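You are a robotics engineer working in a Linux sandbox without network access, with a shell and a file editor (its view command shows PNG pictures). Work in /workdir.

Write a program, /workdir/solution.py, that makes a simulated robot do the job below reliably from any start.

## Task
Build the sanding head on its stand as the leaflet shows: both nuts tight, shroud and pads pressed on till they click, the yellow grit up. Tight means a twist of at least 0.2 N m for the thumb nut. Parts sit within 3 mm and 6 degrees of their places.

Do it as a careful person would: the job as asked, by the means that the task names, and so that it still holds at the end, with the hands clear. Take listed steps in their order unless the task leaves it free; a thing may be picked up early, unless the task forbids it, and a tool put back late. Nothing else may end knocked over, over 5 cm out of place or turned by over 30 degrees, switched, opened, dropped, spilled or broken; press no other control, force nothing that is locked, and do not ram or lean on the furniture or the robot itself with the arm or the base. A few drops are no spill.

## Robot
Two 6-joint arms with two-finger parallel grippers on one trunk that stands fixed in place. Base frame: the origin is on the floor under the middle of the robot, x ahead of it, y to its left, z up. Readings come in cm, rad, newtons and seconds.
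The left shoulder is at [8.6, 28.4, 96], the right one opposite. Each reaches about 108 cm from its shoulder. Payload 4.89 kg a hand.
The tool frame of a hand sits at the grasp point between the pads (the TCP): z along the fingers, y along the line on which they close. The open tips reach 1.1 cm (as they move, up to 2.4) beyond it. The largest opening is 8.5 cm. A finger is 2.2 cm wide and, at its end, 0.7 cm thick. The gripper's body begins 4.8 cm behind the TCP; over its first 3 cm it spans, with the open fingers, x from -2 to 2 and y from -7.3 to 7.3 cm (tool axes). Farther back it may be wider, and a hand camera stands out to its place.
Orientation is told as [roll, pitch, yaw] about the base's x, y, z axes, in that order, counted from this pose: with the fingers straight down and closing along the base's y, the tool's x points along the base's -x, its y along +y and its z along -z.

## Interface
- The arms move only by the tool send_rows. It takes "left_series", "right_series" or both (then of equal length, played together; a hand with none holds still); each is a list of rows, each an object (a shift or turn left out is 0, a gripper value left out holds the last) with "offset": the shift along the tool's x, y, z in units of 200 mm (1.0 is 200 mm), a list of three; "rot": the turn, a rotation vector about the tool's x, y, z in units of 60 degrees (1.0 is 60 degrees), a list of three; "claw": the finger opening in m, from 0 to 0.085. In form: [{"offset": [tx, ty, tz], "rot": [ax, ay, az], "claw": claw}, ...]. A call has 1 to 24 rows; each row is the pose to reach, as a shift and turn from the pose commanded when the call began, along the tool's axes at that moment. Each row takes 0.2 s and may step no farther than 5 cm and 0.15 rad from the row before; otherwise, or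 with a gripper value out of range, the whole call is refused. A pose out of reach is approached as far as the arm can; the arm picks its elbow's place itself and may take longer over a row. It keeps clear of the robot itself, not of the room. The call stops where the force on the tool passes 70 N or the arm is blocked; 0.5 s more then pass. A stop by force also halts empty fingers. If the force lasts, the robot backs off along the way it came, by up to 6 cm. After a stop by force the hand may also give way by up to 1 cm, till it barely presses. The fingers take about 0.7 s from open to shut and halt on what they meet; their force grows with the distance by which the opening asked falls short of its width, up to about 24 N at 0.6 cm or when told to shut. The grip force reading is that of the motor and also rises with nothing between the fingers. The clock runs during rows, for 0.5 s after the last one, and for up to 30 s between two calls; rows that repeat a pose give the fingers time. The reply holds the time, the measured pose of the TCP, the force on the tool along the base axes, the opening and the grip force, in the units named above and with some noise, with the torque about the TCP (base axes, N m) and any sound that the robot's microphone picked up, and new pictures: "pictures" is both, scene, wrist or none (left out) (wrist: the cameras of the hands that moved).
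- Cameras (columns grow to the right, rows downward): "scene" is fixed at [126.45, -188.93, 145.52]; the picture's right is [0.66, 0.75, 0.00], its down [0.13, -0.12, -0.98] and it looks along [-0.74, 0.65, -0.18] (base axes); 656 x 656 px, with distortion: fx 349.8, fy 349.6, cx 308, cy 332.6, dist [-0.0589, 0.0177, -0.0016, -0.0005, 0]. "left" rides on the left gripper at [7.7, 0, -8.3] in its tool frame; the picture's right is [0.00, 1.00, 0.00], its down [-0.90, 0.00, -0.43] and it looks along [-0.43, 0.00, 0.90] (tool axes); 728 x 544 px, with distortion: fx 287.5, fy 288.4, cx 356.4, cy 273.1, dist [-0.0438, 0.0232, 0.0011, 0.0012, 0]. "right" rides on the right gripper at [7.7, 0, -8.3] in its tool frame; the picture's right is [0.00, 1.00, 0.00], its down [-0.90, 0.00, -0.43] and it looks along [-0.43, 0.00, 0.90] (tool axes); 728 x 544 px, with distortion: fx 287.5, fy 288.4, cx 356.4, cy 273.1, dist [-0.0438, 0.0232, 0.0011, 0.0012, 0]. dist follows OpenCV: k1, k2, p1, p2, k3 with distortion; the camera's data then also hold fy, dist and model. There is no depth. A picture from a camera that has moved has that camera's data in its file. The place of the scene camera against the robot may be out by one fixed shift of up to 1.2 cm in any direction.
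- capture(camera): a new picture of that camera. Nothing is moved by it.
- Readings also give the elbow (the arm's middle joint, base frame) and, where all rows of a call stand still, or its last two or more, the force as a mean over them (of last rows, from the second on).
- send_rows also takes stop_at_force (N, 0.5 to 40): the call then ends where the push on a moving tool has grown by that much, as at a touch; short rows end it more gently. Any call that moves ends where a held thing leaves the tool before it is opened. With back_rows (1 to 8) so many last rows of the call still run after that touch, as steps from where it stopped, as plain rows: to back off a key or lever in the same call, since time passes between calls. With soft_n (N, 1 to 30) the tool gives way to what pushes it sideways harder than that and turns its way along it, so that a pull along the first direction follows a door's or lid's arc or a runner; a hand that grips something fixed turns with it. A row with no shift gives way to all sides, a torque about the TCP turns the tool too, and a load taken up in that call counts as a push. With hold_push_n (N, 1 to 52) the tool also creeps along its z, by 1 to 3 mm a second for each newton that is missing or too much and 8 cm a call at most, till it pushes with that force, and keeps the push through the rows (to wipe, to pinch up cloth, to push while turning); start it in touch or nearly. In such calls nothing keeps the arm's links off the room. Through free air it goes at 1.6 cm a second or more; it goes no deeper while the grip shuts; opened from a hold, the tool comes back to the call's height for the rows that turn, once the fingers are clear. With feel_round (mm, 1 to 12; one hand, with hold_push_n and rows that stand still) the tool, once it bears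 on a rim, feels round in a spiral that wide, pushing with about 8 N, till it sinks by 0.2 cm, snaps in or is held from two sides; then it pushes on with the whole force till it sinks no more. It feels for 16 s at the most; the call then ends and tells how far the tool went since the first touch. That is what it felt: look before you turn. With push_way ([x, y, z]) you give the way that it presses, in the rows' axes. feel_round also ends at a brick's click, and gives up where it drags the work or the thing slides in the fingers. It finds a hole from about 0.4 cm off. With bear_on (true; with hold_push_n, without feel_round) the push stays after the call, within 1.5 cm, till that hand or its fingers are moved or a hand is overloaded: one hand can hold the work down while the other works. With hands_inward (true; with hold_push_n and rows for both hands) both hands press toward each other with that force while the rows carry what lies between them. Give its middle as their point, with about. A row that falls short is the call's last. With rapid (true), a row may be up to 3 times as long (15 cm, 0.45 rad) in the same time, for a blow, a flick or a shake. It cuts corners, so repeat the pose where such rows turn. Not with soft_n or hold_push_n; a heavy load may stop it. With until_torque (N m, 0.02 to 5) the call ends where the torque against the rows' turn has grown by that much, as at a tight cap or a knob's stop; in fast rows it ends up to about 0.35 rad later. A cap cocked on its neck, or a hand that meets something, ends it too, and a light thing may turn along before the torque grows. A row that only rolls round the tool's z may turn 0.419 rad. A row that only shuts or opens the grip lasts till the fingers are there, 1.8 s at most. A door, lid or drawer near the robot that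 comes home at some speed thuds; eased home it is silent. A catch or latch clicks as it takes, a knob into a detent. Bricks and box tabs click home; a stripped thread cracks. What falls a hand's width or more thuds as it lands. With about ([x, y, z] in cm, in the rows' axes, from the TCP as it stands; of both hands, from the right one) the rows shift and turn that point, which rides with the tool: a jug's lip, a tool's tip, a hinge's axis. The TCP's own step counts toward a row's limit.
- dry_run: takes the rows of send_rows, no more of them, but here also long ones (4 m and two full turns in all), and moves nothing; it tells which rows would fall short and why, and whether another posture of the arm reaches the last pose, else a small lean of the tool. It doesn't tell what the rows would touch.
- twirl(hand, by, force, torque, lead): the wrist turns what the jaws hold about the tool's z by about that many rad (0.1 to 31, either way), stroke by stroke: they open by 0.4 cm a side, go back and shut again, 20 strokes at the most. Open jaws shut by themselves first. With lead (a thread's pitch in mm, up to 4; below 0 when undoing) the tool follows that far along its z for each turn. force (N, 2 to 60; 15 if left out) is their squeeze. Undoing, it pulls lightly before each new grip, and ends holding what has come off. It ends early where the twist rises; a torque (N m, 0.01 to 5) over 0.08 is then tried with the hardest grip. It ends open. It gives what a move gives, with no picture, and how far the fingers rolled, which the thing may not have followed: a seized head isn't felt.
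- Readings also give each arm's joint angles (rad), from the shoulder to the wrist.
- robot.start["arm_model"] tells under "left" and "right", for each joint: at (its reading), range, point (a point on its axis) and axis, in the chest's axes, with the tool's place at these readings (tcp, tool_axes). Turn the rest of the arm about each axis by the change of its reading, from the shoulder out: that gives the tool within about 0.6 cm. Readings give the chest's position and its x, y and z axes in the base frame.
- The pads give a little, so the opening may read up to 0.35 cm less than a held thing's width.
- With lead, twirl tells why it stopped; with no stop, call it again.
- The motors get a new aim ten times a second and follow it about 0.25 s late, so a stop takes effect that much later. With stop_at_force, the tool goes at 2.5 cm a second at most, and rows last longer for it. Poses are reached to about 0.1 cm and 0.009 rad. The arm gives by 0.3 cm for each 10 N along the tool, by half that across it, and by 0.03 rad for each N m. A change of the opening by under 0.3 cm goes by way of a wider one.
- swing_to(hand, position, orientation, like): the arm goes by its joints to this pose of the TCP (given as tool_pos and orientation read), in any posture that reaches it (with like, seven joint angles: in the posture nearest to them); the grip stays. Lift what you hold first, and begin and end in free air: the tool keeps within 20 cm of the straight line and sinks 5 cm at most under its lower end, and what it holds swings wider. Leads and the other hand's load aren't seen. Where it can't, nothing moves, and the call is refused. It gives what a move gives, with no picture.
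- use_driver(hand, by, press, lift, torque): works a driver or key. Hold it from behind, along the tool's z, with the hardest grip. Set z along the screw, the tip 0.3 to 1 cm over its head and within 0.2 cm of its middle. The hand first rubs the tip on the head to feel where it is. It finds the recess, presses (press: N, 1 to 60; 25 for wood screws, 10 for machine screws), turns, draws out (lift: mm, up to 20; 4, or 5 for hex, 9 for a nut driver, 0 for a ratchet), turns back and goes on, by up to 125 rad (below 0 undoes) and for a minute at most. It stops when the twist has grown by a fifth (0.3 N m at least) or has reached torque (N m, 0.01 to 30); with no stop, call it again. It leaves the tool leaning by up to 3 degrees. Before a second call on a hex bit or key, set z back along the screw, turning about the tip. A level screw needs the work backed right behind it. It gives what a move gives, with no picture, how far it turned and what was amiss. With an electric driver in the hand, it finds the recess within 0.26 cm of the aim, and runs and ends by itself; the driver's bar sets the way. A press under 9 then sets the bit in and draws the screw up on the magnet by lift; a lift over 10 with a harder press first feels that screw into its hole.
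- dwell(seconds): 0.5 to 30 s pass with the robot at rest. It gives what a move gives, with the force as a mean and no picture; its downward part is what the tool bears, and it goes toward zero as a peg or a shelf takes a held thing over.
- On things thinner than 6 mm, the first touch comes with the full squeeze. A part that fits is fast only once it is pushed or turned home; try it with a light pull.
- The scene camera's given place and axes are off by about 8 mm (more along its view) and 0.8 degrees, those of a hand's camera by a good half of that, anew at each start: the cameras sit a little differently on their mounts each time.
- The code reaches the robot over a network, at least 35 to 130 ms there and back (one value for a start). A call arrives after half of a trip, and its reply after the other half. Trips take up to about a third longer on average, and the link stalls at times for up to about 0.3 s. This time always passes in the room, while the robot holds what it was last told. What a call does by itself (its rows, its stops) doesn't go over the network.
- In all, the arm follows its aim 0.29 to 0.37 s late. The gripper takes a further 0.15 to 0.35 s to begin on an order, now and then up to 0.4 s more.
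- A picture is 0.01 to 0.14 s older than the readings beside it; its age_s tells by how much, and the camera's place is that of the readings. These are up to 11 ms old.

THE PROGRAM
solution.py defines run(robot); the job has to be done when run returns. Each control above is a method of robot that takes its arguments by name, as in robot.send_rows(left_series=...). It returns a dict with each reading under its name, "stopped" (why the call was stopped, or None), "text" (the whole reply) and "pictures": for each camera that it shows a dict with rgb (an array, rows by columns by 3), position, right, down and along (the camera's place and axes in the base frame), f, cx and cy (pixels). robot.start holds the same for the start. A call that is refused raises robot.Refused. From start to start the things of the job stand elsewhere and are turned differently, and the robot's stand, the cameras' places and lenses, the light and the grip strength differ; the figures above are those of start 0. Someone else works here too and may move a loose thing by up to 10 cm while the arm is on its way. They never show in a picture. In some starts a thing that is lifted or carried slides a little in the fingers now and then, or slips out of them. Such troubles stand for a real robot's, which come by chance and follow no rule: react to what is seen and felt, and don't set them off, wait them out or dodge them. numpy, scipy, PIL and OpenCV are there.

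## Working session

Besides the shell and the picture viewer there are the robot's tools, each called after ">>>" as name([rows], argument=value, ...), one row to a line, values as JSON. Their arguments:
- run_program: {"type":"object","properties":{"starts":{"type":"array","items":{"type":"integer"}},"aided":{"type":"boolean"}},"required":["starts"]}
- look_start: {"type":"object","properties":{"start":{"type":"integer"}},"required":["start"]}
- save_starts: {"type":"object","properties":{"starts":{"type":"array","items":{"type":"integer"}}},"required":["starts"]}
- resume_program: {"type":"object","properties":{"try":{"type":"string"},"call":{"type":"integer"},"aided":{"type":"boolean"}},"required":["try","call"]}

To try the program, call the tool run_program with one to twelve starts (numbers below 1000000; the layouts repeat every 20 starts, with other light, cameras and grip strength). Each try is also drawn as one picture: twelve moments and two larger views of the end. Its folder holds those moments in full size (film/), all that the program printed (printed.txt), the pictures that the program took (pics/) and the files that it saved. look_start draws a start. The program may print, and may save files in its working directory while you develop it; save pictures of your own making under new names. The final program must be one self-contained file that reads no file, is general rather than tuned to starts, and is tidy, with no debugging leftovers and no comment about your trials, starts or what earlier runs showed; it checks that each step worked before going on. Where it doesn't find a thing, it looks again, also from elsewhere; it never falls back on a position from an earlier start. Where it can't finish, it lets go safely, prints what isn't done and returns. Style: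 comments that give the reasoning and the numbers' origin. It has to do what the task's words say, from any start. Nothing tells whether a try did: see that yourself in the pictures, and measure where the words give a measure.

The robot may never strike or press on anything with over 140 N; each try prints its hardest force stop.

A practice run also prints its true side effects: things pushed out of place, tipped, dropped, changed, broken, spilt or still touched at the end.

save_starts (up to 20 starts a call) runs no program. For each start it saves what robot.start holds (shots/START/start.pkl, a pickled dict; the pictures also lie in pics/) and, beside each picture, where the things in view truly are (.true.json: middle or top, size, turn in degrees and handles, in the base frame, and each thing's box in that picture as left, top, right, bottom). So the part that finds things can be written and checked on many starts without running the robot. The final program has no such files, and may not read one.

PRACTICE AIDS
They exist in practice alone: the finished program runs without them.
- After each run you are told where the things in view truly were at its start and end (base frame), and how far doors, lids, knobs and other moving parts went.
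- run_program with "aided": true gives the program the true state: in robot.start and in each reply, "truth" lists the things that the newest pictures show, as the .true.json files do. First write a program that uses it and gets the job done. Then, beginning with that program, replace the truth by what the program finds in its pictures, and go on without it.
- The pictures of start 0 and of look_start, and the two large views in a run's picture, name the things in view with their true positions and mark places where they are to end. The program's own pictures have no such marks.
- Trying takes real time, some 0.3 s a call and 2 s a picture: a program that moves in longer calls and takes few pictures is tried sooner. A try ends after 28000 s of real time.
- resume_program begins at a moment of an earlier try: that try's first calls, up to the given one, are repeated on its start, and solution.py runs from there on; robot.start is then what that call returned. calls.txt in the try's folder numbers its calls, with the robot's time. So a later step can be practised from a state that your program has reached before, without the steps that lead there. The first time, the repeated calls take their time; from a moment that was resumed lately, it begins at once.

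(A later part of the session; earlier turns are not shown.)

```bash
cd /workdir && cat src/30_vision.py
```

```text
# ----------------------------------------------------------------------------------------------
# Pictures: colours, edges, and fitting shapes to them
# ----------------------------------------------------------------------------------------------

TINTS = ("wood", "metal", "dark", "slate", "navy", "yellow", "brass", "orange", "red", "glare", "unknown")
UNKNOWN = TINTS.index("unknown")
# How well each tint in a picture suits a surface of some colour; shade and glare shift them.
SUITS = {"metal": {"metal": 1, "glare": 1, "dark": 0.7, "slate": 0.5, "unknown": 0.4}, "dark": {"dark": 1, "metal": 0.3},
         "brass": {"brass": 1, "glare": 0.9, "yellow": 0.6}, "yellow": {"yellow": 1, "glare": 0.5},
         "orange": {"orange": 1, "red": 0.4}, "red": {"red": 1, "dark": 0.6}, "slate": {"slate": 1}, "navy": {"navy": 1},
         "paper": {**dict.fromkeys(TINTS[1:], 0.4), "metal": 1, "glare": 1}}


def suitability(*colours):
    return np.array([max(SUITS[colour].get(tint, 0) for colour in colours) for tint in TINTS], np.float32)


def camera_pose(picture):
    axes = np.c_[picture["right"], picture["down"], picture["along"]]
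    return pose(Rotation.from_matrix(axes).as_matrix(), picture["position"])


class Camera:
    """A hand's camera: its mount as given, and what is learnt about its true seat and its colour cast."""

    def __init__(self, picture, tool):
        self.mount = inverse(tool) @ camera_pose(picture)
        self.correction = np.zeros(6)
        self.wood_hues = []


class View:
    """A picture with the state of the hand that took it."""

    def __init__(self, camera, picture, opening):
        self.camera, self.picture, self.hand = camera, picture, hand_at(opening)
        self.given = camera_pose(picture)
        self.tool = self.given @ inverse(camera.mount)
        self.smooth = cv2.GaussianBlur(picture["rgb"].astype(np.float32), (0, 0), 0.7)
        self.size = np.array(self.smooth.shape[1::-1])
        self.tints = self._classify()
        self.covered = self.mask([Thing(self.hand, self.tool)], 15)  # the camera's mount may be off by 0.7 cm

    @property
    def at(self):
        return nudged(self.given, self.camera.correction)

    def ridges(self):
        """The strength of edges, for normals in eight directions, less that of edges across them."""
        right, down = (cv2.Sobel(self.smooth, cv2.CV_32F, *order, scale=1 / 8) for order in ((1, 0), (0, 1)))
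        slopes = np.array([np.linalg.norm(np.cos(a) * right + np.sin(a) * down, axis=2) for a in np.arange(8) * np.pi / 8])
        strength = np.sqrt(np.clip(slopes - np.roll(slopes, 4, axis=0), 0, 25) / 25)
        return np.array([255 * cv2.GaussianBlur(layer, (0, 0), 0.8) for layer in strength], np.uint8)

    def _classify(self):
        """Each pixel's tint, from its log colour ratios against those of the bench's wood.

        That takes out the light and the camera's cast. Against wood, grey lies at (-0.1, 0.26),
        slate at (-0.18, 0.37), navy at (-0.1, 0.6), grit at (0.07, -0.27), brass at (0.15, -0.75),
        the buffers' orange at (0.4, -0.65) and the pad's red at (0.6, 0).
        """
        light = np.log(self.smooth + 8)
        hue = light[..., ::2] - light[..., 1:2]
        # The wood is the warmest hue that fills a good part of the picture; floor and paper are cooler.
        sample = hue[::3, ::3].reshape(-1, 2)
        counts, reds, blues = np.histogram2d(*sample.T, bins=(50, 80), range=((-0.1, 0.4), (-0.8, 0)))
        counts = ndimage.uniform_filter(ndimage.gaussian_filter(counts, 1), 7) * 49 / len(sample)
        peaks = np.argwhere((counts == ndimage.maximum_filter(counts, 11)) & (counts >= min(0.06, counts.max())))
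        peak = peaks[peaks[:, 1].argmin()]
        self.camera.wood_hues.append((reds[peak[0]] + 0.005, blues[peak[1]] + 0.005))
        red, blue = np.moveaxis(hue - np.median(self.camera.wood_hues, axis=0), -1, 0)
        wood = (np.abs(red) < 0.04) & (np.abs(blue) < 0.08)
        bright = light[..., 1] - np.median(light[..., 1][wood] if wood.any() else light[..., 1])
        warmth, strength = np.degrees(np.arctan2(red, -blue)), np.hypot(red, blue)
        rules = {"glare": self.smooth[..., :2].min(2) > 246, "red": (red > 0.2) & (warmth > 55),
                 "orange": (strength > 0.25) & (warmth > 19) & (warmth <= 55),
                 "brass": blue < -0.4, "yellow": blue < -0.15, "navy": blue > 0.46,
                 "slate": (blue > 0.3) & (red < -0.14), "dark": (bright < -0.55) & (blue > 0.08) | (bright < -1.2),
                 "metal": blue > 0.09}
        tints = np.select(list(rules.values()), [TINTS.index(name) for name in rules], 0).astype(np.uint8)
        # Beyond the bench's outline, bare metal can't be told from the grey floor.
        bench = np.zeros_like(tints)
        top = cv2.findNonZero(cv2.morphologyEx((wood & (bright > -0.6)).astype(np.uint8), cv2.MORPH_OPEN, np.ones((9, 9))))
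        if top is not None:
            cv2.fillConvexPoly(bench, cv2.convexHull(top), 1)
        tints[(bench == 0) & (tints == TINTS.index("metal"))] = UNKNOWN
        return tints

    def mask(self, things, border):
        """The pixels that these things cover, and `border` more all round."""
        mask = np.zeros(self.tints.shape, np.uint8)
        for thing in things:
            for solid in thing.shape.hull:
                pixels, local = self.project(carry(thing.at, solid.surface(2 * thing.shape.pitch)))
                pixels = pixels[(local[:, 2] > 2) & (np.abs(pixels) < 2000).all(1)]
                if len(pixels) > 2:
                    cv2.fillConvexPoly(mask, cv2.convexHull(pixels.astype(np.int32)), 1)
        return cv2.dilate(mask, np.ones((2 * border + 1, 2 * border + 1), np.uint8)) > 0

    def project(self, points):
        """Pixels of these points, and the points in the camera's frame."""
        local = carry(inverse(self.at), points)
        depth = np.maximum(local[:, 2], 0.1)
        x, y = local[:, 0] / depth, local[:, 1] / depth
        k1, k2, p1, p2, k3 = self.picture["dist"]
        r2 = np.minimum(x * x + y * y, 3.0)  # the lens's formula doesn't hold far outside the picture
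        gain = 1 + r2 * (k1 + r2 * (k2 + r2 * k3))
        column = self.picture["f"] * (x * gain + 2 * p1 * x * y + p2 * (r2 + 2 * x * x)) + self.picture["cx"]
        row = self.picture["fy"] * (y * gain + p1 * (r2 + 2 * y * y) + 2 * p2 * x * y) + self.picture["cy"]
        return np.c_[column, row], local

    def rays(self, pixels):
        picture = self.picture
        matrix = np.array([[picture["f"], 0, picture["cx"]], [0, picture["fy"], picture["cy"]], [0, 0, 1]])
        flat = cv2.undistortPoints(pixels[:, None].astype(float), matrix, np.array(picture["dist"]))[:, 0]
        return np.c_[flat, np.ones(len(flat))] @ self.at[:3, :3].T

    def lookup(self, image, pixels):
        column, row = np.moveaxis(np.clip(np.rint(pixels), 0, self.size - 1).astype(int), -1, 0)
        return image[row, column]

    def frames(self, pixels, local):
        return (local[:, 2] > 3) & (pixels > 2).all(1) & (pixels < self.size - 3).all(1)

    def shows(self, points, others=()):
        """Which points are in the picture and hidden neither by the hand nor by the other things."""
        pixels, local = self.project(points)
        seen = self.frames(pixels, local)
        eye = self.at[:3, 3]
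        for thing in [Thing(self.hand, self.tool), *others]:
            if thing.shape is self.hand:
                test, grow = seen & self.lookup(self.covered, pixels), 0.1
            else:
                ways, offset = points - eye, thing.middle - eye
                aside = np.linalg.norm(np.cross(ways, offset), axis=1) / np.linalg.norm(ways, axis=1)
                test, grow = seen & (aside < thing.shape.reach), -0.04
            if test.any():
                back = inverse(thing.at)
                seen[test] = ~thing.shape.hides(carry(back, points[test]), carry(back, eye), grow)
        return seen


class Edges:
    """The edges of a thing that one view shows, each sample with the nearest fitting edge in the picture."""

    def __init__(self, view, thing, others):
        self.view, self.shape = view, thing.shape
        samples = thing.shape.outline(carry(inverse(thing.at), view.at[:3, 3]))
        self.samples = samples[view.shows(carry(thing.at, samples[:, :3]), others)]
        self.suits = suitability(*thing.shape.colours)

    def match(self, at, radius):
        """Search `radius` pixels to either side of each sample."""
        view, points = self.view, self.samples[:, :3]
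        pixels = view.project(carry(at, points))[0]
        along = (view.project(carry(at, points + 0.01 * self.samples[:, 3:6]))[0] - pixels) / 0.01
        stretch = np.linalg.norm(along, axis=1) + 1e-9
        along /= stretch[:, None]
        self.normals = np.c_[-along[:, 1], along[:, 0]]
        self.lengths = np.minimum(stretch * self.samples[:, 6], 8) * self.samples[:, 7]
        steps = np.arange(-radius - 1, radius + 1.01, 0.5)
        probes = pixels[:, None] + steps[:, None] * self.normals[:, None]
        profile = sum(cv2.remap(view.smooth, (probes + k * along[:, None]).astype(np.float32), None, cv2.INTER_CUBIC,
                                borderMode=cv2.BORDER_REPLICATE) for k in (-1, 0, 1)) / 3
        slope = np.linalg.norm(profile[:, 2:] - profile[:, :-2], axis=2)
        before, peak, after = slope[:, :-2], slope[:, 1:-1], slope[:, 2:]
        # An edge of the thing has the thing's colour on one side at least. Beyond a slope of 20 grey
        # levels a pixel, a stronger edge is no likelier the right one; under 3 it is grain.
        sides = [self.suits[view.lookup(view.tints, probes[:, 2:-2] + k * self.normals[:, None])] for k in (-2, 2)]
        merit = ((peak >= before) & (peak > after) & (peak > 3)) * np.minimum(peak, 20) * (0.15 + np.maximum(*sides))
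        best = np.arange(len(points)), (merit * np.exp(-(steps[2:-2] / radius) ** 2)).argmax(1)
        self.offsets = steps[2:-2][best[1]] + 0.25 * (before[best] - after[best]) / np.minimum(
            before[best] - 2 * peak[best] + after[best], -1e-6)
        self.trust = np.minimum(merit[best] / 12, 1)
        self.offsets[self.trust == 0] = 0
        self.targets = pixels + self.offsets[:, None] * self.normals

    def errors(self, at):
        """Errors in pixels, and their slopes by a shift of each point, in the camera's axes."""
        pixels, local = self.view.project(carry(at, self.samples[:, :3]))
        slopes = np.c_[self.normals, -(self.normals * local[:, :2]).sum(1) / local[:, 2]]
        return ((pixels - self.targets) * self.normals).sum(1), slopes * self.view.picture["f"] / local[:, 2:], local


# How far a fit may move a thing from where it began: standard deviations of shift and turn.
FREE = (3, 3, 3, 0.5, 0.5, 0.5)
SLIDING = (3, 3, 1e-3, 1e-4, 1e-4, 0.5)
COARSE, FINE = (12, 9, 7, 5, 4, 3, 2, 2), (5, 3, 2, 2)


def adjust(things, views, slack, radii, others=(), axes=np.eye(3), cameras=()):
    """Fit the things' poses, and the mounts of `cameras`, to the edges in the views.

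    `slack` holds in `axes` and about each thing's middle. Returns the fitted things.
    """
    fitted = [Thing(thing.shape, thing.at) for thing in things]
    spread = np.r_[np.broadcast_to(slack, (len(things), 6)).ravel(),
                   np.tile((0.6, 0.6, 0.6, 0.01, 0.01, 0.01), len(cameras))]
    state = np.r_[np.zeros(6 * len(things)), np.ravel([camera.correction for camera in cameras])]
    for index, radius in enumerate(radii):
        if index % 3 == 0:
            edges = [(i, Edges(view, thing, [*others, *fitted[:i], *fitted[i + 1:]]))
                     for i, thing in enumerate(fitted) for view in views]
            edges = [(i, edge) for i, edge in edges if len(edge.samples) > 3]
        for i, edge in edges:
            edge.match(fitted[i].at, radius)
        for _ in range(2):
            normal, pull = np.diag(spread ** -2.0), -state / spread ** 2
            for i, edge in edges:
                errors, slopes, local = edge.errors(fitted[i].at)
                push = slopes @ edge.view.at[:3, :3].T @ axes
                arm = (carry(fitted[i].at, edge.samples[:, :3]) - fitted[i].middle) @ axes
                jacobian = np.zeros((len(errors), len(state)))
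                jacobian[:, 6 * i:6 * i + 6] = np.c_[push, np.cross(arm, push)]
                if edge.view.camera in cameras:
                    first = 6 * (len(things) + cameras.index(edge.view.camera))
                    jacobian[:, first:first + 6] = -np.c_[slopes, np.cross(local, slopes)]
                # Each 8 pixels of edge count as one measurement, good to a quarter of the search radius.
                weights = edge.trust * edge.lengths / 8 / ((radius / 4) ** 2 + errors ** 2)
                normal += jacobian.T @ (jacobian * weights[:, None])
                pull -= jacobian.T @ (weights * errors)
            step = np.linalg.solve(normal, pull)
            state += step
            for i, thing in enumerate(fitted):
                thing.at = thing.turned(turn(axes @ step[6 * i + 3:6 * i + 6]), axes @ step[6 * i:6 * i + 3])
            for i, camera in enumerate(cameras, len(things)):
                camera.correction = state[6 * i:6 * i + 6].copy()
    return fitted


def scan(thing, views, spread, others=(), axes=np.eye(3), tries=1500):
    """Search all round a rough pose for the one that lays the thing's edges best on those in the views.

    The edge fit alone would hang on the nearest edge. Poses are drawn within `spread`, and then
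    ever more closely about the best of them.
    """
    random, seen = np.random.default_rng(0), []
    for view in views:
        edges = Edges(view, thing, others)
        if len(edges.samples) > 3:
            edges.match(thing.at, 2)
            picks = random.choice(len(edges.lengths), 90, p=edges.lengths / edges.lengths.sum())
            layers = np.rint(np.arctan2(*edges.normals[picks].T[::-1]) * 8 / np.pi).astype(int) % 8
            suits = 0.15 + cv2.dilate(edges.suits[view.tints], np.ones((5, 5)))
            seen.append((view, carry(thing.at, edges.samples[picks, :3]) - thing.middle, layers, suits))
    best = np.zeros((1, 6))
    for part in (1, 0.45, 0.2, 0.08):
        steps = np.vstack([best, best[random.integers(len(best), size=tries)]
                           + part * random.uniform(-1, 1, (tries, 6)) * spread])
        turns = Rotation.from_rotvec(steps[:, 3:] @ axes.T).as_matrix()
        scores = np.zeros(len(steps))
        for view, arms, layers, suits in seen:
            points = arms @ turns.transpose(0, 2, 1) + (thing.middle + steps[:, :3] @ axes.T)[:, None]
            pixels = np.clip(np.rint(view.project(points.reshape(-1, 3))[0]), 0, view.size - 1).astype(int)
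            columns, rows = pixels.T.reshape(2, len(steps), -1)
            scores += (view.ridges[layers, rows, columns] * suits[rows, columns]).sum(1)
        best = steps[np.argsort(-scores, kind="stable")[:20]]
    return Thing(thing.shape, thing.turned(turn(axes @ best[0, 3:]), axes @ best[0, :3]))


def colour_agreement(view, thing, others):
    """The share of the thing's pixels that have its colours, less a part of the share around it that do."""
    corners = view.project(carry(thing.at, thing.shape.skin))[0]
    border = 4 + 0.04 * np.ptp(corners, axis=0).max()
    low, high = np.maximum(corners.min(0) - border, 0), np.minimum(corners.max(0) + border, view.size - 1)
    pixels = np.stack(np.meshgrid(*np.linspace(low, high, 36).T), -1).reshape(-1, 2)
    back, rays = inverse(thing.at), view.rays(pixels)
    depth, solid = thing.shape.cast(carry(back, view.at[:3, 3]), rays @ back[:3, :3].T)
    inside = solid >= 0
    if not inside.any():
        return 0.0
    around = ndimage.binary_dilation(inside.reshape(36, 36), iterations=3).ravel() & ~inside
    depth[~inside] = depth[inside].max() + 3
    seen = view.shows(view.at[:3, 3] + rays * depth[:, None], others)
    tints = view.lookup(view.tints, pixels)
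    table = np.array([suitability(colour) for colour in thing.shape.colours])
    inside, around = inside & seen & (tints != UNKNOWN), around & seen & (tints != UNKNOWN)
    spill = table.max(0)[tints[around]].sum() / (around.sum() + 1)
    return table[solid[inside], tints[inside]].sum() / (inside.sum() + 1) - 0.4 * spill


def edge_support(view, thing, others):
    """How many pixels of the thing's edges the view should show, and how many it does show."""
    edges = Edges(view, thing, others)
    if len(edges.samples) <= 3:
        return 0.0, 0.0
    edges.match(thing.at, 2)
    return edges.lengths.sum(), np.sqrt(edges.trust) * np.exp(-(edges.offsets / 1.5) ** 2) @ edges.lengths


def agreement(thing, views, others=()):
    """How well the views bear out that the thing is there: 0 to 1, from its edges and its colours."""
    total, score = 0.0, 0.0
    for view in views:
        due, found = edge_support(view, thing, others)
        if due:
            total, score = total + due, score + found * max(colour_agreement(view, thing, others), 0)
    return score / (total + 20)  # a few pixels of edge prove little


def best_views(thing, views, others=(), count=4):
    """The views that show most of the thing, and from differing sides."""
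    points = carry(thing.at, thing.shape.core)
    sights = np.array([view.at[:3, 3] - thing.middle for view in views])
    worth = np.array([view.shows(points, others).mean() ** 2 for view in views]) / np.linalg.norm(sights, axis=1)
    chosen = []
    while len(chosen) < count and worth.max() > 0:
        best = worth.argmax()
        chosen.append(views[best])
        worth *= [min(0.3 + angle_between(sight, sights[best]), 1) for sight in sights]
        worth[best] = 0
    return chosen


class Grid:
    """A block of space as voxels, each with the pixel at which each view would show it."""

    def __init__(self, views, frame, low, high, pitch):
        self.views, self.frame, self.low, self.pitch = views, frame, np.array(low, float), pitch
        self.counts = np.ceil((np.array(high) - self.low) / pitch).astype(int) + 1
        self.cells = np.indices(self.counts).reshape(3, -1).T
        points, self.pixels = carry(frame, self.low + pitch * self.cells), []
        for view in views:
            pixels, local = view.project(points)
            self.pixels.append(np.where(view.frames(pixels, local), np.rint(pixels) @ (1, view.size[0]), 0).astype(np.int32))

    def poll(self, colours, others):
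        """For each voxel, how many views show one of the colours there, and how many have a say.

        Pixels that the hand covers have none, nor have those that a known thing accounts for.
        """
        votes, seen = np.zeros((2, len(self.cells)), np.float32)
        for view, pixels in zip(self.views, self.pixels):
            free = ~view.covered.ravel()
            for thing in others:
                taken = np.flatnonzero(view.mask([thing], 3))
                free[taken[suitability(*thing.shape.colours)[view.tints.flat[taken]] > 0]] = False
            free[0] = False  # stands for all that is outside the picture
            votes += (suitability(*colours)[view.tints].ravel() * free)[pixels]
            seen += free[pixels]
        return votes, seen

    def propose(self, shape, turns, levels, others=()):
        """Poses at which the shape's volume has its colours in the views, and its surroundings don't.

        It is tried in each of `turns`, standing on each of the heights `levels`. The result has a
        list of guesses for each likely place, the likeliest first.
        """
        votes, seen = self.poll(shape.marks, others)
        columns = (votes > 0.55 * (seen + 0.15)).reshape(self.counts).any(2)
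        columns = ndimage.maximum_filter(columns, 2 * int(min(shape.reach, 3) / self.pitch) + 1).ravel()
        strides = np.array([self.counts[1] * self.counts[2], self.counts[2], 1])

        def share(cells, offsets):
            spots = np.clip(cells[:, None] + offsets, 0, self.counts - 1) @ strides
            return votes[spots].sum(1) / (seen[spots].sum(1) + 0.15 * len(offsets))

        found = []
        for rotation in turns:
            inner, outer = (np.rint((points - shape.middle) @ rotation.T / self.pitch).astype(int)
                            for points in (shape.core, shape.halo(rotation)))
            rise = -((shape.skin - shape.middle) @ rotation.T)[:, 2].min()
            for level in levels:
                layer = min(int(round((level + rise - self.low[2]) / self.pitch)), self.counts[2] - 1)
                cells = self.cells[layer::self.counts[2]][columns]
                cells = cells[share(cells, inner[::8]) > 0.35]
                scores = share(cells, inner) - share(cells, outer)
                found += [(scores[i], rotation, self.low + self.pitch * cells[i])
                          for i in np.argsort(-scores)[:100] if scores[i] > 0.15]
        places = []
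        for score, rotation, middle in sorted(found, key=lambda item: -item[0]):
            near = [place for place in places if np.linalg.norm(place[0][2] - middle) < 1.5 + 0.6 * shape.reach]
            if not near:
                places.append([(score, rotation, middle)])
                continue
            # At each place, the best two headings for each way up are worth a fit.
            rivals = [turned for _, turned, _ in near[0] if abs(turned[2, 2] - rotation[2, 2]) < 0.1]
            if len(rivals) < 2 and all(np.trace(turned.T @ rotation) < 2.8 for turned in rivals):
                near[0].append((score, rotation, middle))
        return [[Thing(shape, self.frame @ pose(rotation, middle - rotation @ shape.middle), score)
                 for score, rotation, middle in place] for place in places]


def rest_turns(shape):
    """The ways in which a part may lie: upright, on its side or upside down, at headings 15 degrees apart."""
    headings = [turn(UP * angle) for angle in np.arange(24) * np.pi / 12]
    on_end = headings[:1 if shape.round else 12]
    turns = on_end + [heading @ turn([np.pi / 2, 0, 0]) for heading in headings[:12 if shape.either_way else 24]]
    if shape.round:  # short enough to lean steeply on the board's edge
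        turns += [heading @ turn([np.pi / 4, 0, 0]) for heading in headings[::2]]
    return turns if shape.either_way else turns + [heading @ turn([np.pi, 0, 0]) for heading in on_end]


def best_of(things):
    return max(things, key=lambda thing: thing.quality, default=None)


def rated(thing, views, others):
    shown = max((view.shows(carry(thing.at, thing.shape.core), others).mean() for view in views), default=0)
    thing.quality = agreement(thing, views, others) * min(1.4 * shown, 1)
    return thing


def settle(guess, views, others, slack=FREE, axes=np.eye(3)):
    """Fit one thing from a guess, and rate the result."""
    # The search begins as wide as a guess may be off, but not so wide that it meets the far side's edge.
    thing, = adjust([guess], views, slack, np.geomspace(np.clip(1.5 * guess.shape.reach, 3, 10), 2, 7), others, axes)
    return rated(thing, views, others)


def recognise(guess, views, others, spread=(1, 1, 0.8, 0.3, 0.3, 0.27), slack=FREE, axes=np.eye(3)):
    """Fit one thing from a rough guess: directly, and by way of a scan."""
    views = best_views(guess, views, others, 3)
    direct = settle(guess, views, others, slack, axes)
    scanned, = adjust([scan(guess, views, spread, others, axes)], views, slack, FINE, others, axes)
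    # Where the two are as good, the direct fit has the better claim: it has stayed nearer to the guess.
    return scanned if rated(scanned, views, others).quality > 1.04 * direct.quality else direct
```

```bash
cd /workdir && cat src/35_bench.py
```

```text
# ----------------------------------------------------------------------------------------------
# What is known about the bench
# ----------------------------------------------------------------------------------------------

# Listed by how sure their colours are, so that the sure ones can hide or rule out the others.
KIT = (ABRASIVE, SHROUD, BUFFER, BUFFER, NUT, NUT, MOTOR, PLATE, BACKING, FAN)
# Right fits mostly agree to 0.5 or more with their pictures, wrong ones to 0.3 at the most.
SURE, LIKELY = 0.5, 0.33


def find_stand(views):
    """The stand anywhere within reach, on a bench of any usual height, or None."""
    grid = Grid(views, np.eye(4), (20, -60, 60), (110, 60, 96), 1.0)
    places = grid.propose(STAND, rest_turns(STAND)[:12], np.arange(62, 90, 2))
    stand = best_of(settle(guess, views, [], (5, 5, 5, 1e-4, 1e-4, 0.5)) for place in places[:4] for guess in place)
    if stand is None or stand.quality < 0.2:  # the cameras aren't calibrated yet
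        return None
    if stand.at[:2, 1] @ stand.at[:2, 3] < 0:  # let its y point away from the robot
        stand.at = stand.at @ spin(np.pi)
    return stand


class Bench:
    """The stand on its board, the leaflet behind it, the loose parts and those already fitted."""

    def __init__(self, stand):
        self.stand, self.board = stand, Thing(BOARD, stand.at)
        self.height = stand.at[2, 3] - BOARD_THICKNESS
        self.leaflet, self.loose, self.fitted = None, [], []

    @property
    def head(self):
        return [self.stand, *self.fitted]

    def things(self, but=None):
        return [thing for thing in (*self.head, self.leaflet, *self.loose) if thing and thing is not but]

    def locate_leaflet(self, views):
        grid = Grid(views, self.board.at, (-48, 5, -2), (48, 45, 6), 0.7)
        turns = [turn(UP * angle) @ LEAFLET_LEAN[:3, :3] for angle in np.radians(np.arange(-24, 25, 4))]
        foot = self.height + LEAFLET_LEAN[2, 3]
        places = grid.propose(LEAFLET_FOOT, turns, [foot - self.board.at[2, 3]])
        # Its foot tells little about where along its length it stands, so several places are tried.
        guesses = [guess.at @ shift(x, 0, 0) for place in places[:2] for guess in place for x in (-4, 0, 4)]
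        fits = [recognise(Thing(LEAFLET, moved(at, UP * (foot - at[2, 3]))), views, [], (3, 3, 0, 0, 0, 0.08), SLIDING)
                for at in guesses]
        return best_of(fit for fit in fits if fit.quality > LIKELY)

    def possible(self, thing, others):
        """Whether the thing neither sinks into anything nor floats; the abrasive pad lies 0.8 cm up on risers."""
        points = carry(thing.at, np.vstack([thing.shape.skin, thing.shape.middle]))
        gap = min(points[:, 2].min() - self.height, *(other.distance(points).min() for other in (self.board, *others)))
        apart = all(np.linalg.norm(other.middle - thing.middle) > 1 for other in others if other.shape is thing.shape)
        return apart and -0.5 < gap < (1.3 if thing.shape is ABRASIVE else 0.6)

    def flattened(self, thing, views, others):
        """The thing lying flat on the bench, the board or the risers, if that explains the views as well."""
        if thing.shape.either_way and thing.at[2, 2] < 0:
            thing.at = thing.at @ pose(turn([np.pi, 0, 0]), UP * thing.shape.height)
        axis = thing.at[:3, 2] * np.sign(thing.at[2, 2])
        if axis[2] < 0.93:
            return thing
        flat = Thing(thing.shape, thing.turned(turn_onto(axis, UP)))
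        bottom = carry(flat.at, flat.shape.skin)[:, 2].min()
        levels = self.height + BOARD_THICKNESS + np.array([-BOARD_THICKNESS, 0, 0.8][:3 if flat.shape is ABRASIVE else 2])
        flat.at = moved(flat.at, UP * (levels[np.abs(levels - bottom).argmin()] - bottom))
        flat = recognise(flat, views, others, (0.5, 0.5, 0, 0, 0, 0.27), SLIDING)
        return flat if flat.quality > 0.9 * thing.quality and self.possible(flat, others) else thing

    def search(self, shape, grid, views, levels):
        """The best fit for one more part of this shape, or None."""
        others, fits, guesses = self.things(), [], []
        places = [place for place in grid.propose(shape, rest_turns(shape), levels, others)
                  if all(other.distance(place[0].middle[None])[0] > -0.3 for other in others)]
        for place in places[:16]:
            shown = best_views(place[0], views, others, 2)
            for guess in place:
                guess.quality *= sum(colour_agreement(view, guess, others) for view in shown)
            guesses += place
        for guess in sorted(guesses, key=lambda guess: -guess.quality)[:12]:
            # A sure fit ends the search, but the other ways up at its place still get their turn.
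            if not fits or best_of(fits).quality < SURE or best_of(fits).distance(guess.middle[None])[0] < 0.5:
                fit = recognise(guess, views, others)
                if fit.quality > 0.25:
                    fits.append(self.flattened(fit, views, others))
                fits = [fit for fit in fits if fit.quality > LIKELY and self.possible(fit, others)]
        return best_of(fits)

    def missing(self):
        shapes = list(KIT)
        for thing in self.fitted + self.loose:
            shapes.remove(thing.shape)
        return shapes

    def take_stock(self, views):
        """Strike off the parts that the views show to be gone, and search them for all that are missing."""
        for part in list(self.loose):
            others = self.things(but=part)
            shown = [view for view in views if view.shows(carry(part.at, part.shape.core), others).mean() > 0.8]
            if shown and max(agreement(part, [view], others) for view in shown) < 0.2:
                self.loose.remove(part)
        # A part that has fallen may also lie somewhere on the head.
        top = max(thing.at[2, 3] + thing.shape.height for thing in self.head) - self.board.at[2, 3]
        for low, high, levels in (((-52, -26, -2), (50, 30, 13), (-BOARD_THICKNESS, 0, 1)),
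                                  ((-14, -11, 0), (14, 11, top + 11), np.arange(1.2, top + 0.5))):
            grid = Grid(views, self.board.at, low, high, 0.5) if self.missing() else None
            for shape in self.missing():
                part = self.search(shape, grid, views, levels)
                if part:
                    self.loose.append(part)

    def confirm(self, part, views):
        """Refit a loose part in close views. Tells whether the last of them still shows it there."""
        others = self.things(but=part)
        fit = recognise(part, views, others, (0.8, 0.8, 0.4, 0.15, 0.15, 0.27), (1, 1, 0.4, 0.15, 0.15, 0.3))
        fit = self.flattened(fit, views, others)
        there = min(fit.quality, agreement(fit, views[-1:], others) + 0.05) > LIKELY
        if there:
            part.at, part.quality = fit.at, fit.quality
        return there

    def measure_head(self, views, held=(), motion=np.eye(4)):
        """Refit the stand and the parts on it, which have play. Tells whether the views show them there."""
        others = [self.leaflet, *self.loose, *held]
        fits = adjust([Thing(thing.shape, motion @ thing.at) for thing in self.head], views,
                      (0.1, 0.1, 1e-3, 1e-4, 1e-4, 0.02), FINE, others)
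        # The parts shade and hide each other, so only their edges count. By chance, a third are found at most.
        due, found = np.sum([edge_support(view, fit, others + [other for other in fits if other is not fit])
                             for view in views for fit in fits], axis=0)
        if found < 0.42 * due:
            return False
        for thing, fit in zip(self.head, fits):
            thing.at = fit.at
        return True

    def find_head(self, views, held=()):
        """Search for the stand within 12 cm of where it was, and take it that its parts have gone along."""
        grid = Grid(views, self.stand.at, (-22, -22, -1), (22, 22, 6), 0.6)
        for place in grid.propose(STAND, rest_turns(STAND)[:12], [0])[:3]:
            for guess in place:
                guess.at[2, 3] = self.stand.at[2, 3]
                at = recognise(guess, views, held, (1.5, 1.5, 0, 0, 0, 0.2), SLIDING).at
                at = at if at[:2, 0] @ self.stand.at[:2, 0] > 0 else at @ spin(np.pi)
                if self.measure_head(views, held, at @ inverse(self.stand.at)):
                    return True
        return False
```

```bash
cd /workdir && cat src/40_arm.py src/50_grips.py
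```

```text
# ----------------------------------------------------------------------------------------------
# The arms: kinematics, clearance, paths
# ----------------------------------------------------------------------------------------------

SIGHT = unit([-0.2, 0, 1])  # in the tool's axes: through the middle of the picture's part above the fingers


class Trouble(Exception):
    """A move or a step didn't work out; the caller looks again and retries."""


class NoPath(Trouble):
    """A move couldn't be planned; nothing has moved."""


class Kinematics:
    """Closed-form kinematics of one arm in the posture it starts in (elbow up, wrist forward).

    A posture is (swing of the base, reach and height of the wrist, pitch, side lean, roll).
    Straight lines between two postures stay within reach and within the roll joint's range.
    """

    def __init__(self, model, chest):
        points, axes = np.array(model["point"]), np.array(model["axis"])
        side = axes[1]
        flat = points - np.outer(points @ side, side)
        self.base = chest + points[0]
        self.upper, self.fore = np.linalg.norm(flat[3] - flat[1]), np.linalg.norm(flat[4] - flat[3])
        self.offset = (points[5] - points[0]) @ side
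        self.wrist = abs((points[6] - points[5]) @ axes[5])
        self.tool = abs((np.array(model["tcp"]) - points[5]) @ axes[6])
        self.roll_limit = model["range"][6][1] - 0.08
        # The arm's model holds to 0.6 cm, and a straight elbow follows rows badly.
        self.stretch_limit = self.upper + self.fore - 0.7

    def posture(self, tools):
        tools = np.asarray(tools)
        along = tools[..., :3, 2]
        centre = tools[..., :3, 3] - self.tool * along - self.base
        radius = np.maximum(np.hypot(centre[..., 0], centre[..., 1]), abs(self.offset) + 1)
        swing = np.arctan2(centre[..., 1], centre[..., 0]) - np.arcsin(self.offset / radius)
        ahead, side = self._axes(swing)
        pitch = np.arctan2((along * ahead).sum(-1), -along[..., 2])
        link = np.cos(pitch)[..., None] * ahead + np.sin(pitch)[..., None] * UP
        wrist = centre - self.wrist * link
        x = tools[..., :3, 0]
        roll = np.arctan2((x * np.cross(along, link)).sum(-1), -(x * link).sum(-1))
        return np.stack([swing, (wrist * ahead).sum(-1), wrist[..., 2], pitch,
                         np.arcsin(np.clip((along * side).sum(-1), -1, 1)), roll], -1)

    @staticmethod
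    def _axes(swing):
        zero = np.zeros_like(swing)
        return np.stack([np.cos(swing), np.sin(swing), zero], -1), np.stack([-np.sin(swing), np.cos(swing), zero], -1)

    def _chain(self, postures):
        swing, reach, height, pitch, side_lean, roll = (postures[..., i, None] for i in range(6))
        ahead, side = self._axes(swing[..., 0])
        link = np.cos(pitch) * ahead + np.sin(pitch) * UP
        along = np.cos(side_lean) * np.cross(side, link) + np.sin(side_lean) * side
        x = -np.cos(roll) * link + np.sin(roll) * np.cross(along, link)
        return ahead, side, link, along, x, self.base + reach * ahead + height * UP

    def tool_pose(self, postures):
        _, side, link, along, x, wrist = self._chain(postures)
        tools = np.zeros(postures.shape[:-1] + (4, 4))
        tools[..., :3, 0], tools[..., :3, 1], tools[..., :3, 2], tools[..., 3, 3] = x, np.cross(along, x), along, 1
        tools[..., :3, 3] = wrist + self.offset * side + self.wrist * link + self.tool * along
        return tools

    def links(self, postures):
        """Points along the forearm and the wrist housings, which are 4 cm in radius."""
        ahead, side, link, along, _, wrist = self._chain(postures)
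        stretch = self.stretch(postures)[..., None]
        rise = np.arctan2(postures[..., 2:3], postures[..., 1:2]) + np.arccos(np.clip(
            (self.upper ** 2 + stretch ** 2 - self.fore ** 2) / (2 * self.upper * stretch), -1, 1))
        elbow = self.base + self.upper * (np.cos(rise) * ahead + np.sin(rise) * UP)
        inner = wrist + self.offset * side
        centre = inner + self.wrist * link
        stretches = ((elbow, wrist, 10), (wrist - 0.2 * self.offset * side, inner, 5),
                     (inner - 2 * link, centre, 4), (centre - 2 * along, centre + 8 * along, 4))
        return np.stack([a + (b - a) * t for a, b, n in stretches for t in np.linspace(0, 1, n)], -2)

    @staticmethod
    def stretch(postures):
        return np.hypot(postures[..., 1], postures[..., 2])

    def reaches(self, postures):
        """The limits on pitch, lean and reach keep the hand off the forearm and the trunk."""
        return ((self.stretch(postures) < self.stretch_limit) & (postures[..., 1] > 17)
                & (postures[..., 3] > -0.9) & (postures[..., 3] < 1.3) & (np.abs(postures[..., 4]) < 1.05)
                & (np.abs(postures[..., 5]) < self.roll_limit))


class Room:
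    """What a hand has to keep clear of: the bench, the things on it and the other arm."""

    LINK_RADIUS = 4.6

    def __init__(self, bench_height=-np.inf, things=(), other_arm=None):
        self.bench_height, self.things, self.other_arm = bench_height, things, other_arm

    def distance(self, points, within=4.0):
        """Distance from each point to the nearest thing, capped at `within`."""
        flat = points.reshape(-1, 3)
        result = np.minimum(flat[:, 2] - self.bench_height, within)
        for thing in self.things:
            offset = flat - thing.middle
            near = np.einsum("ij,ij->i", offset, offset) < (thing.shape.reach + within) ** 2
            if near.any():
                result[near] = np.minimum(result[near], thing.distance(flat[near]))
        return result.reshape(points.shape[:-1])

    def body_clearance(self, tools, body):
        """Least clearance, for each tool pose, of points that ride with the tool."""
        return self.distance(body @ tools[:, :3, :3].transpose(0, 2, 1) + tools[:, None, :3, 3]).min(1)

    def link_clearance(self, kinematics, postures):
        links = kinematics.links(postures)
        room = self.distance(links, 4 + self.LINK_RADIUS).min(1) - self.LINK_RADIUS
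        hand = np.concatenate([links, kinematics.tool_pose(postures)[:, None, :3, 3]], 1)
        # Hands with their cameras are up to 10 cm in radius; 19 cm between the arms' lines leaves room.
        arms = np.linalg.norm(hand[:, :, None] - self.other_arm, axis=-1).min((1, 2)) - 19
        return np.minimum(room, arms)


class Arm:
    """One arm. Beside the measured pose it keeps the commanded one, from which rows count."""

    def __init__(self, robot, hand, sounds):
        self.robot, self.hand, self.reading = robot, hand, robot.start
        self.kinematics = Kinematics(robot.start["arm_model"][hand], np.array(robot.start["chest position"]))
        self.commanded = self.measured
        self.sounds = sounds
        self.held = None  # a Thing whose pose is in the tool frame
        self.camera = Camera(robot.start["pictures"][hand], self.measured)
        self.home = pose(FINGERS_DOWN, (38, 52 if hand == "left" else -52, 108))  # out of the other arm's way

    def read(self, name):
        return np.array(self.reading[f"{self.hand}_{name}"], float)

    @property
    def measured(self):
        return pose(Rotation.from_euler("xyz", self.read("orientation")).as_matrix() @ FINGERS_DOWN,
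                    self.read("tool_pos"))

    @property
    def opening(self):
        return float(self.read("finger_gap"))

    @property
    def posture(self):
        return self.kinematics.posture(self.commanded)

    def spine(self, tool):
        return np.vstack([self.kinematics.links(self.kinematics.posture(tool)), tool[:3, 3]])

    def body(self, opening=None):
        """Surface points of the hand and of what it holds, in the tool frame."""
        points = hand_at(self.opening if opening is None else opening).skin
        return np.vstack([points, carry(self.held.at, self.held.shape.skin)]) if self.held else points

    def send(self, tools, openings=None, bound=False, **options):
        """One call of send_rows through these tool poses. Returns why it stopped, or None.

        `bound` tells that the hand isn't free to reach its aim, since it grips something fitted.
        """
        rows = []
        for i, tool in enumerate(tools):
            step = inverse(self.commanded) @ tool
            rows.append({"offset": (step[:3, 3] / 20).tolist(), "rot": (turn_vector(step) / (np.pi / 3)).tolist()})
            if openings is not None:
                rows[-1]["claw"] = float(np.clip(np.broadcast_to(openings, len(tools))[i], 0, 8.5)) / 100
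        self.reading = self.robot.send_rows(**{f"{self.hand}_series": rows}, **options)
        if self.reading.get("heard"):
            self.sounds.append(str(self.reading["heard"]))
        # The joints stick up to 0.1 cm off their aim, and more after a long move. Counting the next
        # rows from near the measured pose takes most of that out without chasing its scatter.
        # A bound hand would only wind up its force that way.
        self.commanded = between(tools[-1], self.measured, 1 if self.reading["stopped"] else 0 if bound else 0.7)
        return self.reading["stopped"]

    def follow(self, tools, opening=None, **options):
        for first in range(0, len(tools), 24):
            stopped = self.send(tools[first:first + 24], opening, **options)
            if stopped:
                return stopped
        return None

    def line(self, goal, step=4.0, opening=None, **options):
        """A straight move at `step` cm a row."""
        start = self.commanded
        distance, angle = gap_between(start, goal)
        count = max(1, int(np.ceil(max(distance / step, angle / 0.13))))
        return self.follow([between(start, goal, (i + 1) / count) for i in range(count)], opening, **options)

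    def set_opening(self, opening):
        self.send([self.commanded], opening)

    def rest(self):
        """Stand still for a moment. Returns the mean force on the tool."""
        self.send([self.commanded] * 3)
        return self.read("mean force")

    def aimed(self, rotation, target, distance):
        """The tool pose, so turned, that has the target in full view at that distance from the camera."""
        return pose(rotation, target - rotation @ (self.camera.mount[:3, 3] + distance * SIGHT))

    def look(self):
        return View(self.camera, self.robot.capture(camera=self.hand)["pictures"][self.hand], self.opening)

    def rows_between(self, a, b):
        """Postures from a to b in steps that keep within a row's limits of 5 cm and 0.15 rad."""
        parts = np.linspace(0, 1, 9)[:, None]
        tools = self.kinematics.tool_pose(a + parts * (b - a))
        distance = np.linalg.norm(np.diff(tools[:, :3, 3], axis=0), axis=1).max()
        cosine = (np.einsum("nij,nij->n", tools[1:, :3, :3], tools[:-1, :3, :3]).min() - 1) / 2
        count = max(1, int(np.ceil(8 * max(distance / 4.6, np.arccos(min(cosine, 1)) / 0.135))))
        return a + np.linspace(0, 1, count + 1)[1:, None] * (b - a)

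    def clearance(self, room, postures, body):
        tools = self.kinematics.tool_pose(postures)
        return np.minimum(room.body_clearance(tools, body), room.link_clearance(self.kinematics, postures))

    def raised(self, posture, rise):
        """The posture `rise` higher, drawn in where the arm would otherwise be too short."""
        result = posture + [0, 0, rise, 0, 0, 0]
        limit = self.kinematics.stretch_limit - 0.3
        result[1] = min(result[1], np.sqrt(max(limit ** 2 - result[2] ** 2, 400)))
        return result

    def plan(self, goal, room, body, margin):
        """Corners of the shortest clear path among a family of lifts and detours, or None.

        The margin covers the corners that the lagging arm cuts. Straight above its ends, a path
        may be as near to things as they are.
        """
        start, end = self.posture, self.kinematics.posture(goal)
        ends = self.clearance(room, np.array([start, end]), body)
        paths = [[start, end]]
        for rise in (3, 6, 10, 15, 21):
            up, over = self.raised(start, rise), self.raised(end, rise)
            top = max(start[2], end[2]) + rise - 3
            level = [self.raised(p, top - p[2]) for p in (start, end)]
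            paths += [[start, up, end], [start, over, end], [start, up, over, end], [start, *level, end]]
            near = (level[0] + level[1]) / 2
            near[1] = min(start[1], end[1], 60) - 15
            turned = [np.r_[level[i][:3], level[1 - i][3:]] for i in (0, 1)]
            paths += [[start, level[0], near, level[1], end], [start, level[0], turned[0], level[1], end],
                      [start, level[0], turned[1], level[1], end]]
        paths = [[b for a, b in zip([None] + path, path) if a is None or np.abs(a - b).max() > 1e-6] for path in paths]
        legs = [[self.rows_between(a, b) for a, b in zip(path, path[1:])] or [end[None]] for path in paths]
        for index in np.argsort([sum(len(leg) + 1 for leg in path) for path in legs], kind="stable"):
            rows = np.vstack([start] + legs[index])
            probes = np.vstack([rows[1:], (rows[1:] + rows[:-1]) / 2])
            tools, needed = self.kinematics.tool_pose(probes), np.full(len(probes), margin)
            for tool, room_there in zip(self.kinematics.tool_pose(np.array([start, end])), ends):
                swept = (tools - tool) @ [[8, 0], [0, 0], [-8, 0], [1, 1]]  # the camera's way and the TCP's
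                needed = np.minimum(needed, room_there - 0.1 + 0.25 * np.linalg.norm(swept[:, :2], axis=1).max(1))
            if (self.clearance(room, probes, body) >= needed).all():
                return legs[index]
        return None

    def travel(self, goal, room, opening=None):
        """Go to the goal by a clear path and come to rest there."""
        body = self.body() if opening is None else np.vstack([self.body(), self.body(opening)])
        legs = self.plan(goal, room, body, 1.8) or self.plan(goal, room, body, 1.0)
        if legs is None:
            raise NoPath(f"no clear path for the {self.hand} hand")
        # Each leg's last row is repeated, so that the arm catches up before it turns off or takes a picture.
        rows = np.vstack([np.vstack([leg, leg[-1]]) for leg in legs])
        stopped = self.follow(list(self.kinematics.tool_pose(rows)), opening)
        distance, angle = gap_between(self.measured, goal)
        if stopped or distance > 1 or angle > 0.06:
            raise Trouble(f"the {self.hand} hand didn't arrive: {stopped or 'it fell short'}")


# ----------------------------------------------------------------------------------------------
# Choosing a hand, a grip and a place
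# ----------------------------------------------------------------------------------------------

# Each part's width between the pads, the height of the middle of the faces that they grip, and the
# height of the fingertips in a straight grip. The tips are as low as the part's seat lets them be.
Handling = collections.namedtuple("Handling", "width band tips")
HANDLING = {PLATE: Handling(5.0, 0.6, 0.25), BUFFER: Handling(2.2, 1.1, 0.6), MOTOR: Handling(5.8, 5.3, 4.6),
            NUT: Handling(2.55, 1.05, 0.55), FAN: Handling(4.5, 0.65, 0.2), SHROUD: Handling(5.95, 1.3, 0.7),
            BACKING: Handling(5.8, 0.75, 0.25), ABRASIVE: Handling(5.8, 0.5, 0.1)}
JAW_PLAY = 1.5  # the jaws open this much wider than the part
TWIST = np.pi / 4  # how far the hand swings to either side when it turns a nut


def standoff(shape):
    """From this far back along the fingers, their tips are well above the part."""
    return max(4.5, shape.height - HANDLING[shape].tips + 1.5)


def grips_of(part, straight):
    """Tool poses that grip the part, and what each costs.

    A straight grip has the fingers along the part's axis. The others are pitched about the line
    between the pads, to reach a part that lies on its side or far away.
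    """
    width, band, tips = HANDLING[part.shape]
    frame, axis = part.at[:3, :3], part.at[:3, 2]
    if part.shape.round:  # begin with the pads level
        frame = turn_onto(UP, axis) @ turn(UP * np.arctan2(axis[1], axis[0]) * (lean(part.at) > 0.15))
    yaws = np.arange(24) * np.pi / 12 if part.shape.round or part.shape is MOTOR else (0, np.pi)
    pitches = [0] if straight else np.radians(np.arange(-180, 180, 10))
    depths = (band - tips, band - tips - 0.2) if straight else (1.2, 0.8, 0.4)
    tools, costs = [], []
    for yaw, pitch, depth in itertools.product(yaws, pitches, depths):
        rotation = frame @ turn(UP * yaw) @ turn([0, pitch, 0]) @ FINGERS_DOWN
        # Pads on a slope would push the part away as they close.
        if rotation[2, 2] < -0.5 and (straight or abs(rotation[2, 1]) < 0.3):
            tools.append(pose(rotation, carry(part.at, UP * band) + rotation[:, 2] * (depth - tip_reach(width))))
            # With the motor's ears across the pads, the camera looks down through one of their holes.
            costs.append(2 * (depths[0] - depth) + (0.5 * abs(np.sin(yaw)) if part.shape is MOTOR else 0))
    return np.reshape(tools, (-1, 4, 4)), np.array(costs)


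class Planner:
    """Rates tool poses by reach and clearance, and picks the best."""

    def __init__(self, bench, arms):
        self.bench, self.arms = bench, arms
        self.active = arms[0]  # the arm at work; it goes home before the other one begins

    def room(self, arm, but=None, floor=0.0):
        """What the arm has to keep clear of; `floor` raises the bench, for loose parts that may have been moved."""
        other, = (other for other in self.arms if other is not arm)
        return Room(self.bench.height + floor, [self.bench.board, *self.bench.things(but)],
                    other.spine(other.home if other is self.active else other.commanded))

    def appraise(self, arm, tools, shape, but=None, back=4.0, twists=(0,)):
        """The cost of gripping or letting go at each of the poses; infinite where it can't be done."""
        width = HANDLING[shape].width
        stations = [spin(twist) for twist in twists] + [shift(0, 0, -way) for way in (back / 3, 2 * back / 3, back)]
        postures = arm.kinematics.posture(tools[:, None] @ stations)
        costs = np.where(arm.kinematics.reaches(postures).all(1), 0.0, np.inf)
        costs += (np.arccos(np.clip(-tools[:, 2, 2], -1, 1)) + 0.06 * np.abs(postures[:, 0, 5]) ** 2
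                  + 0.08 * np.maximum(arm.kinematics.stretch(postures[:, -1]) - arm.kinematics.stretch_limit + 8, 0))
        room, opened = self.room(arm, but), hand_at(width + JAW_PLAY).skin
        body = np.vstack([opened, hand_at(width).skin[hand_at(width).skin[:, 2] > -2]])
        # The bench and the head are known to 0.1 cm, and the fingertips have to come that near. The
        # other things are known less well, and any room to spare is welcome.
        head = [thing for thing in self.bench.head if thing is not but]
        close = Room(self.bench.height, [Thing(BOARD_WITH_MARGIN, self.bench.board.at), *head])
        loose = Room(things=[thing for thing in self.bench.things(but) if thing not in head])
        for i, station in enumerate(stations):
            live = np.flatnonzero(costs < np.inf)
            if len(live):
                near, spare = (space.body_clearance(tools[live] @ station, body) for space in (close, loose))
                clear = (near > 0.05) & (spare > 0.3) & (room.link_clearance(arm.kinematics, postures[live, i]) > 0.5)
                if but and i == 0:
                    clear &= Room(things=[but]).body_clearance(tools[live], opened) > 0.1
                costs[live] += np.where(clear, np.maximum(1.5 - spare, 0) / len(stations) * 2, np.inf)
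        return costs

    def best_place(self, arm, held, places, but=None, roll=None):
        """The cost and the tool pose of the best of the places for a part that is held like this."""
        poses, costs, back, twists = places(held)
        tools = np.array(poses) @ inverse(held.at)
        postures = arm.kinematics.posture(tools)
        costs = costs + 0.15 * np.abs(postures[:, 5] - (arm.posture[5] if roll is None else roll))
        order = np.argsort(np.where(arm.kinematics.reaches(postures) & (tools[:, 2, 2] < -0.4), costs, np.inf))[:48]
        costs = costs[order] + self.appraise(arm, tools[order], held.shape, but, back, twists)
        return costs.min(), tools[order[costs.argmin()]]

    def best_grip(self, part, straight, places, shunned=()):
        """The arm and the tool pose with which to take the part to one of the places, or None."""
        tools, grip_costs = grips_of(part, straight)
        best, least = None, np.inf
        for arm in self.arms if len(tools) else ():
            costs = grip_costs + self.appraise(arm, tools, part.shape, part, standoff(part.shape))
            for i in np.flatnonzero(costs < np.inf):
                costs[i] += sum(1.5 * max(1 - np.arccos(min(abs(tools[i, :3, 1] @ failed[:3, 1]), 1)), 0)
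                                for failed in shunned if gap_between(failed, tools[i])[0] < 3)
                costs[i] += 0.15 * gap_between(arm.commanded, tools[i])[1] if arm is self.active else 0.8
            for i in np.argsort(costs)[:25]:
                if costs[i] < least:
                    held = Thing(part.shape, inverse(tools[i]) @ part.at)
                    cost = costs[i] + self.best_place(arm, held, places, part, arm.kinematics.posture(tools[i])[5])[0]
                    if cost < least:
                        best, least = (arm, tools[i]), cost
        return best

    def rests(self, part):
        """Free places on the board to set the part down, as a function of how it is held.

        It is to stand upright. One that is upside down may be left on its side, or leaning so far
        that it falls the right way up.
        """
        grid = np.array([(u, v, 0.5) for u in range(-25, 26, 2) for v in range(-9, 10, 2)])
        spots = carry(self.bench.board.at, grid)
        others = Room(things=self.bench.things(but=part))
        free = np.minimum(others.distance(spots, 14), min(part.shape.reach, 5) + 5) - 0.02 * np.linalg.norm(spots[:, :2], axis=1)
        chosen = []
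        for i in np.argsort(-free):
            if len(chosen) < 4 and all(np.linalg.norm(grid[i] - grid[j]) > 7 for j in chosen):
                chosen.append(i)
        tilts = {0: 0, np.pi: 0} if part.shape.either_way else {0: 0}
        if lean(part.at) > 1.9 and not part.shape.either_way:
            tilts.update({1.1: 3, -1.1: 3, np.pi / 2: 4, -np.pi / 2: 4})

        def places(held):
            poses, costs = [], []
            for (tilt, cost), yaw, i in itertools.product(tilts.items(), np.arange(12) * np.pi / 6, chosen):
                # The line between the pads stays level.
                line = held.at[1, :3] * [1, 1, 0]
                rotation = turn(UP * yaw) @ turn(unit(line) * tilt)
                points = (held.shape.skin - held.shape.middle) @ rotation.T
                middle = np.r_[spots[i, :2], self.bench.board.at[2, 3] - points[:, 2].min()]
                if others.distance(points[::3] + middle).min() > 1:
                    poses.append(pose(rotation, middle - rotation @ held.shape.middle))
                    costs.append(cost + 0.3 * (free[chosen[0]] - free[i]))
            return poses or [np.eye(4)], np.array(costs or [np.inf]), 4.0, (0,)
        return places

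    def vantage(self, arm, target, distance, near, eyes):
        """Clear tool poses from which the arm's camera sees the target, with their costs, the best first.

        They should be close to the pose `near`, and see the target from other sides than `eyes` did.
        """
        tilts = [np.eye(3)] + [turn(tilt * np.array([np.cos(way), np.sin(way), 0]))
                               for tilt in (0.3, 0.6, 0.9) for way in np.arange(8) * np.pi / 4]
        rotations = [tilt @ turn(UP * yaw) @ FINGERS_DOWN for tilt in tilts for yaw in np.arange(12) * np.pi / 6]
        tools = np.array([arm.aimed(rotation, target, distance) for rotation in rotations])
        postures, room = arm.kinematics.posture(tools), self.room(arm, floor=3)
        sights = tools[:, :3, :3] @ SIGHT
        costs = (0.4 * np.abs(postures - arm.kinematics.posture(near))[:, 3:].sum(1) + 2 * (1 + sights[:, 2])
                 + sum(4 * np.maximum(0.5 - np.arccos(np.clip(sights @ unit(target - eye), -1, 1)), 0) for eye in eyes))
        # The line of sight mustn't pass through anything but what lies at the target.
        lines = target - sights[:, None] * np.arange(4, distance)[:, None]
        around = Room(things=[thing for thing in room.things if thing.distance(target[None])[0] > 0.5])
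        costs += 3 * (around.distance(lines).min(1) < 0.8)
        order = [i for i in np.argsort(costs) if arm.kinematics.reaches(postures[i])][:60]
        clear = arm.clearance(room, postures[order], arm.body()) > 2 if order else []
        return [(costs[i], tools[i]) for i, free in zip(order, clear) if free]
```

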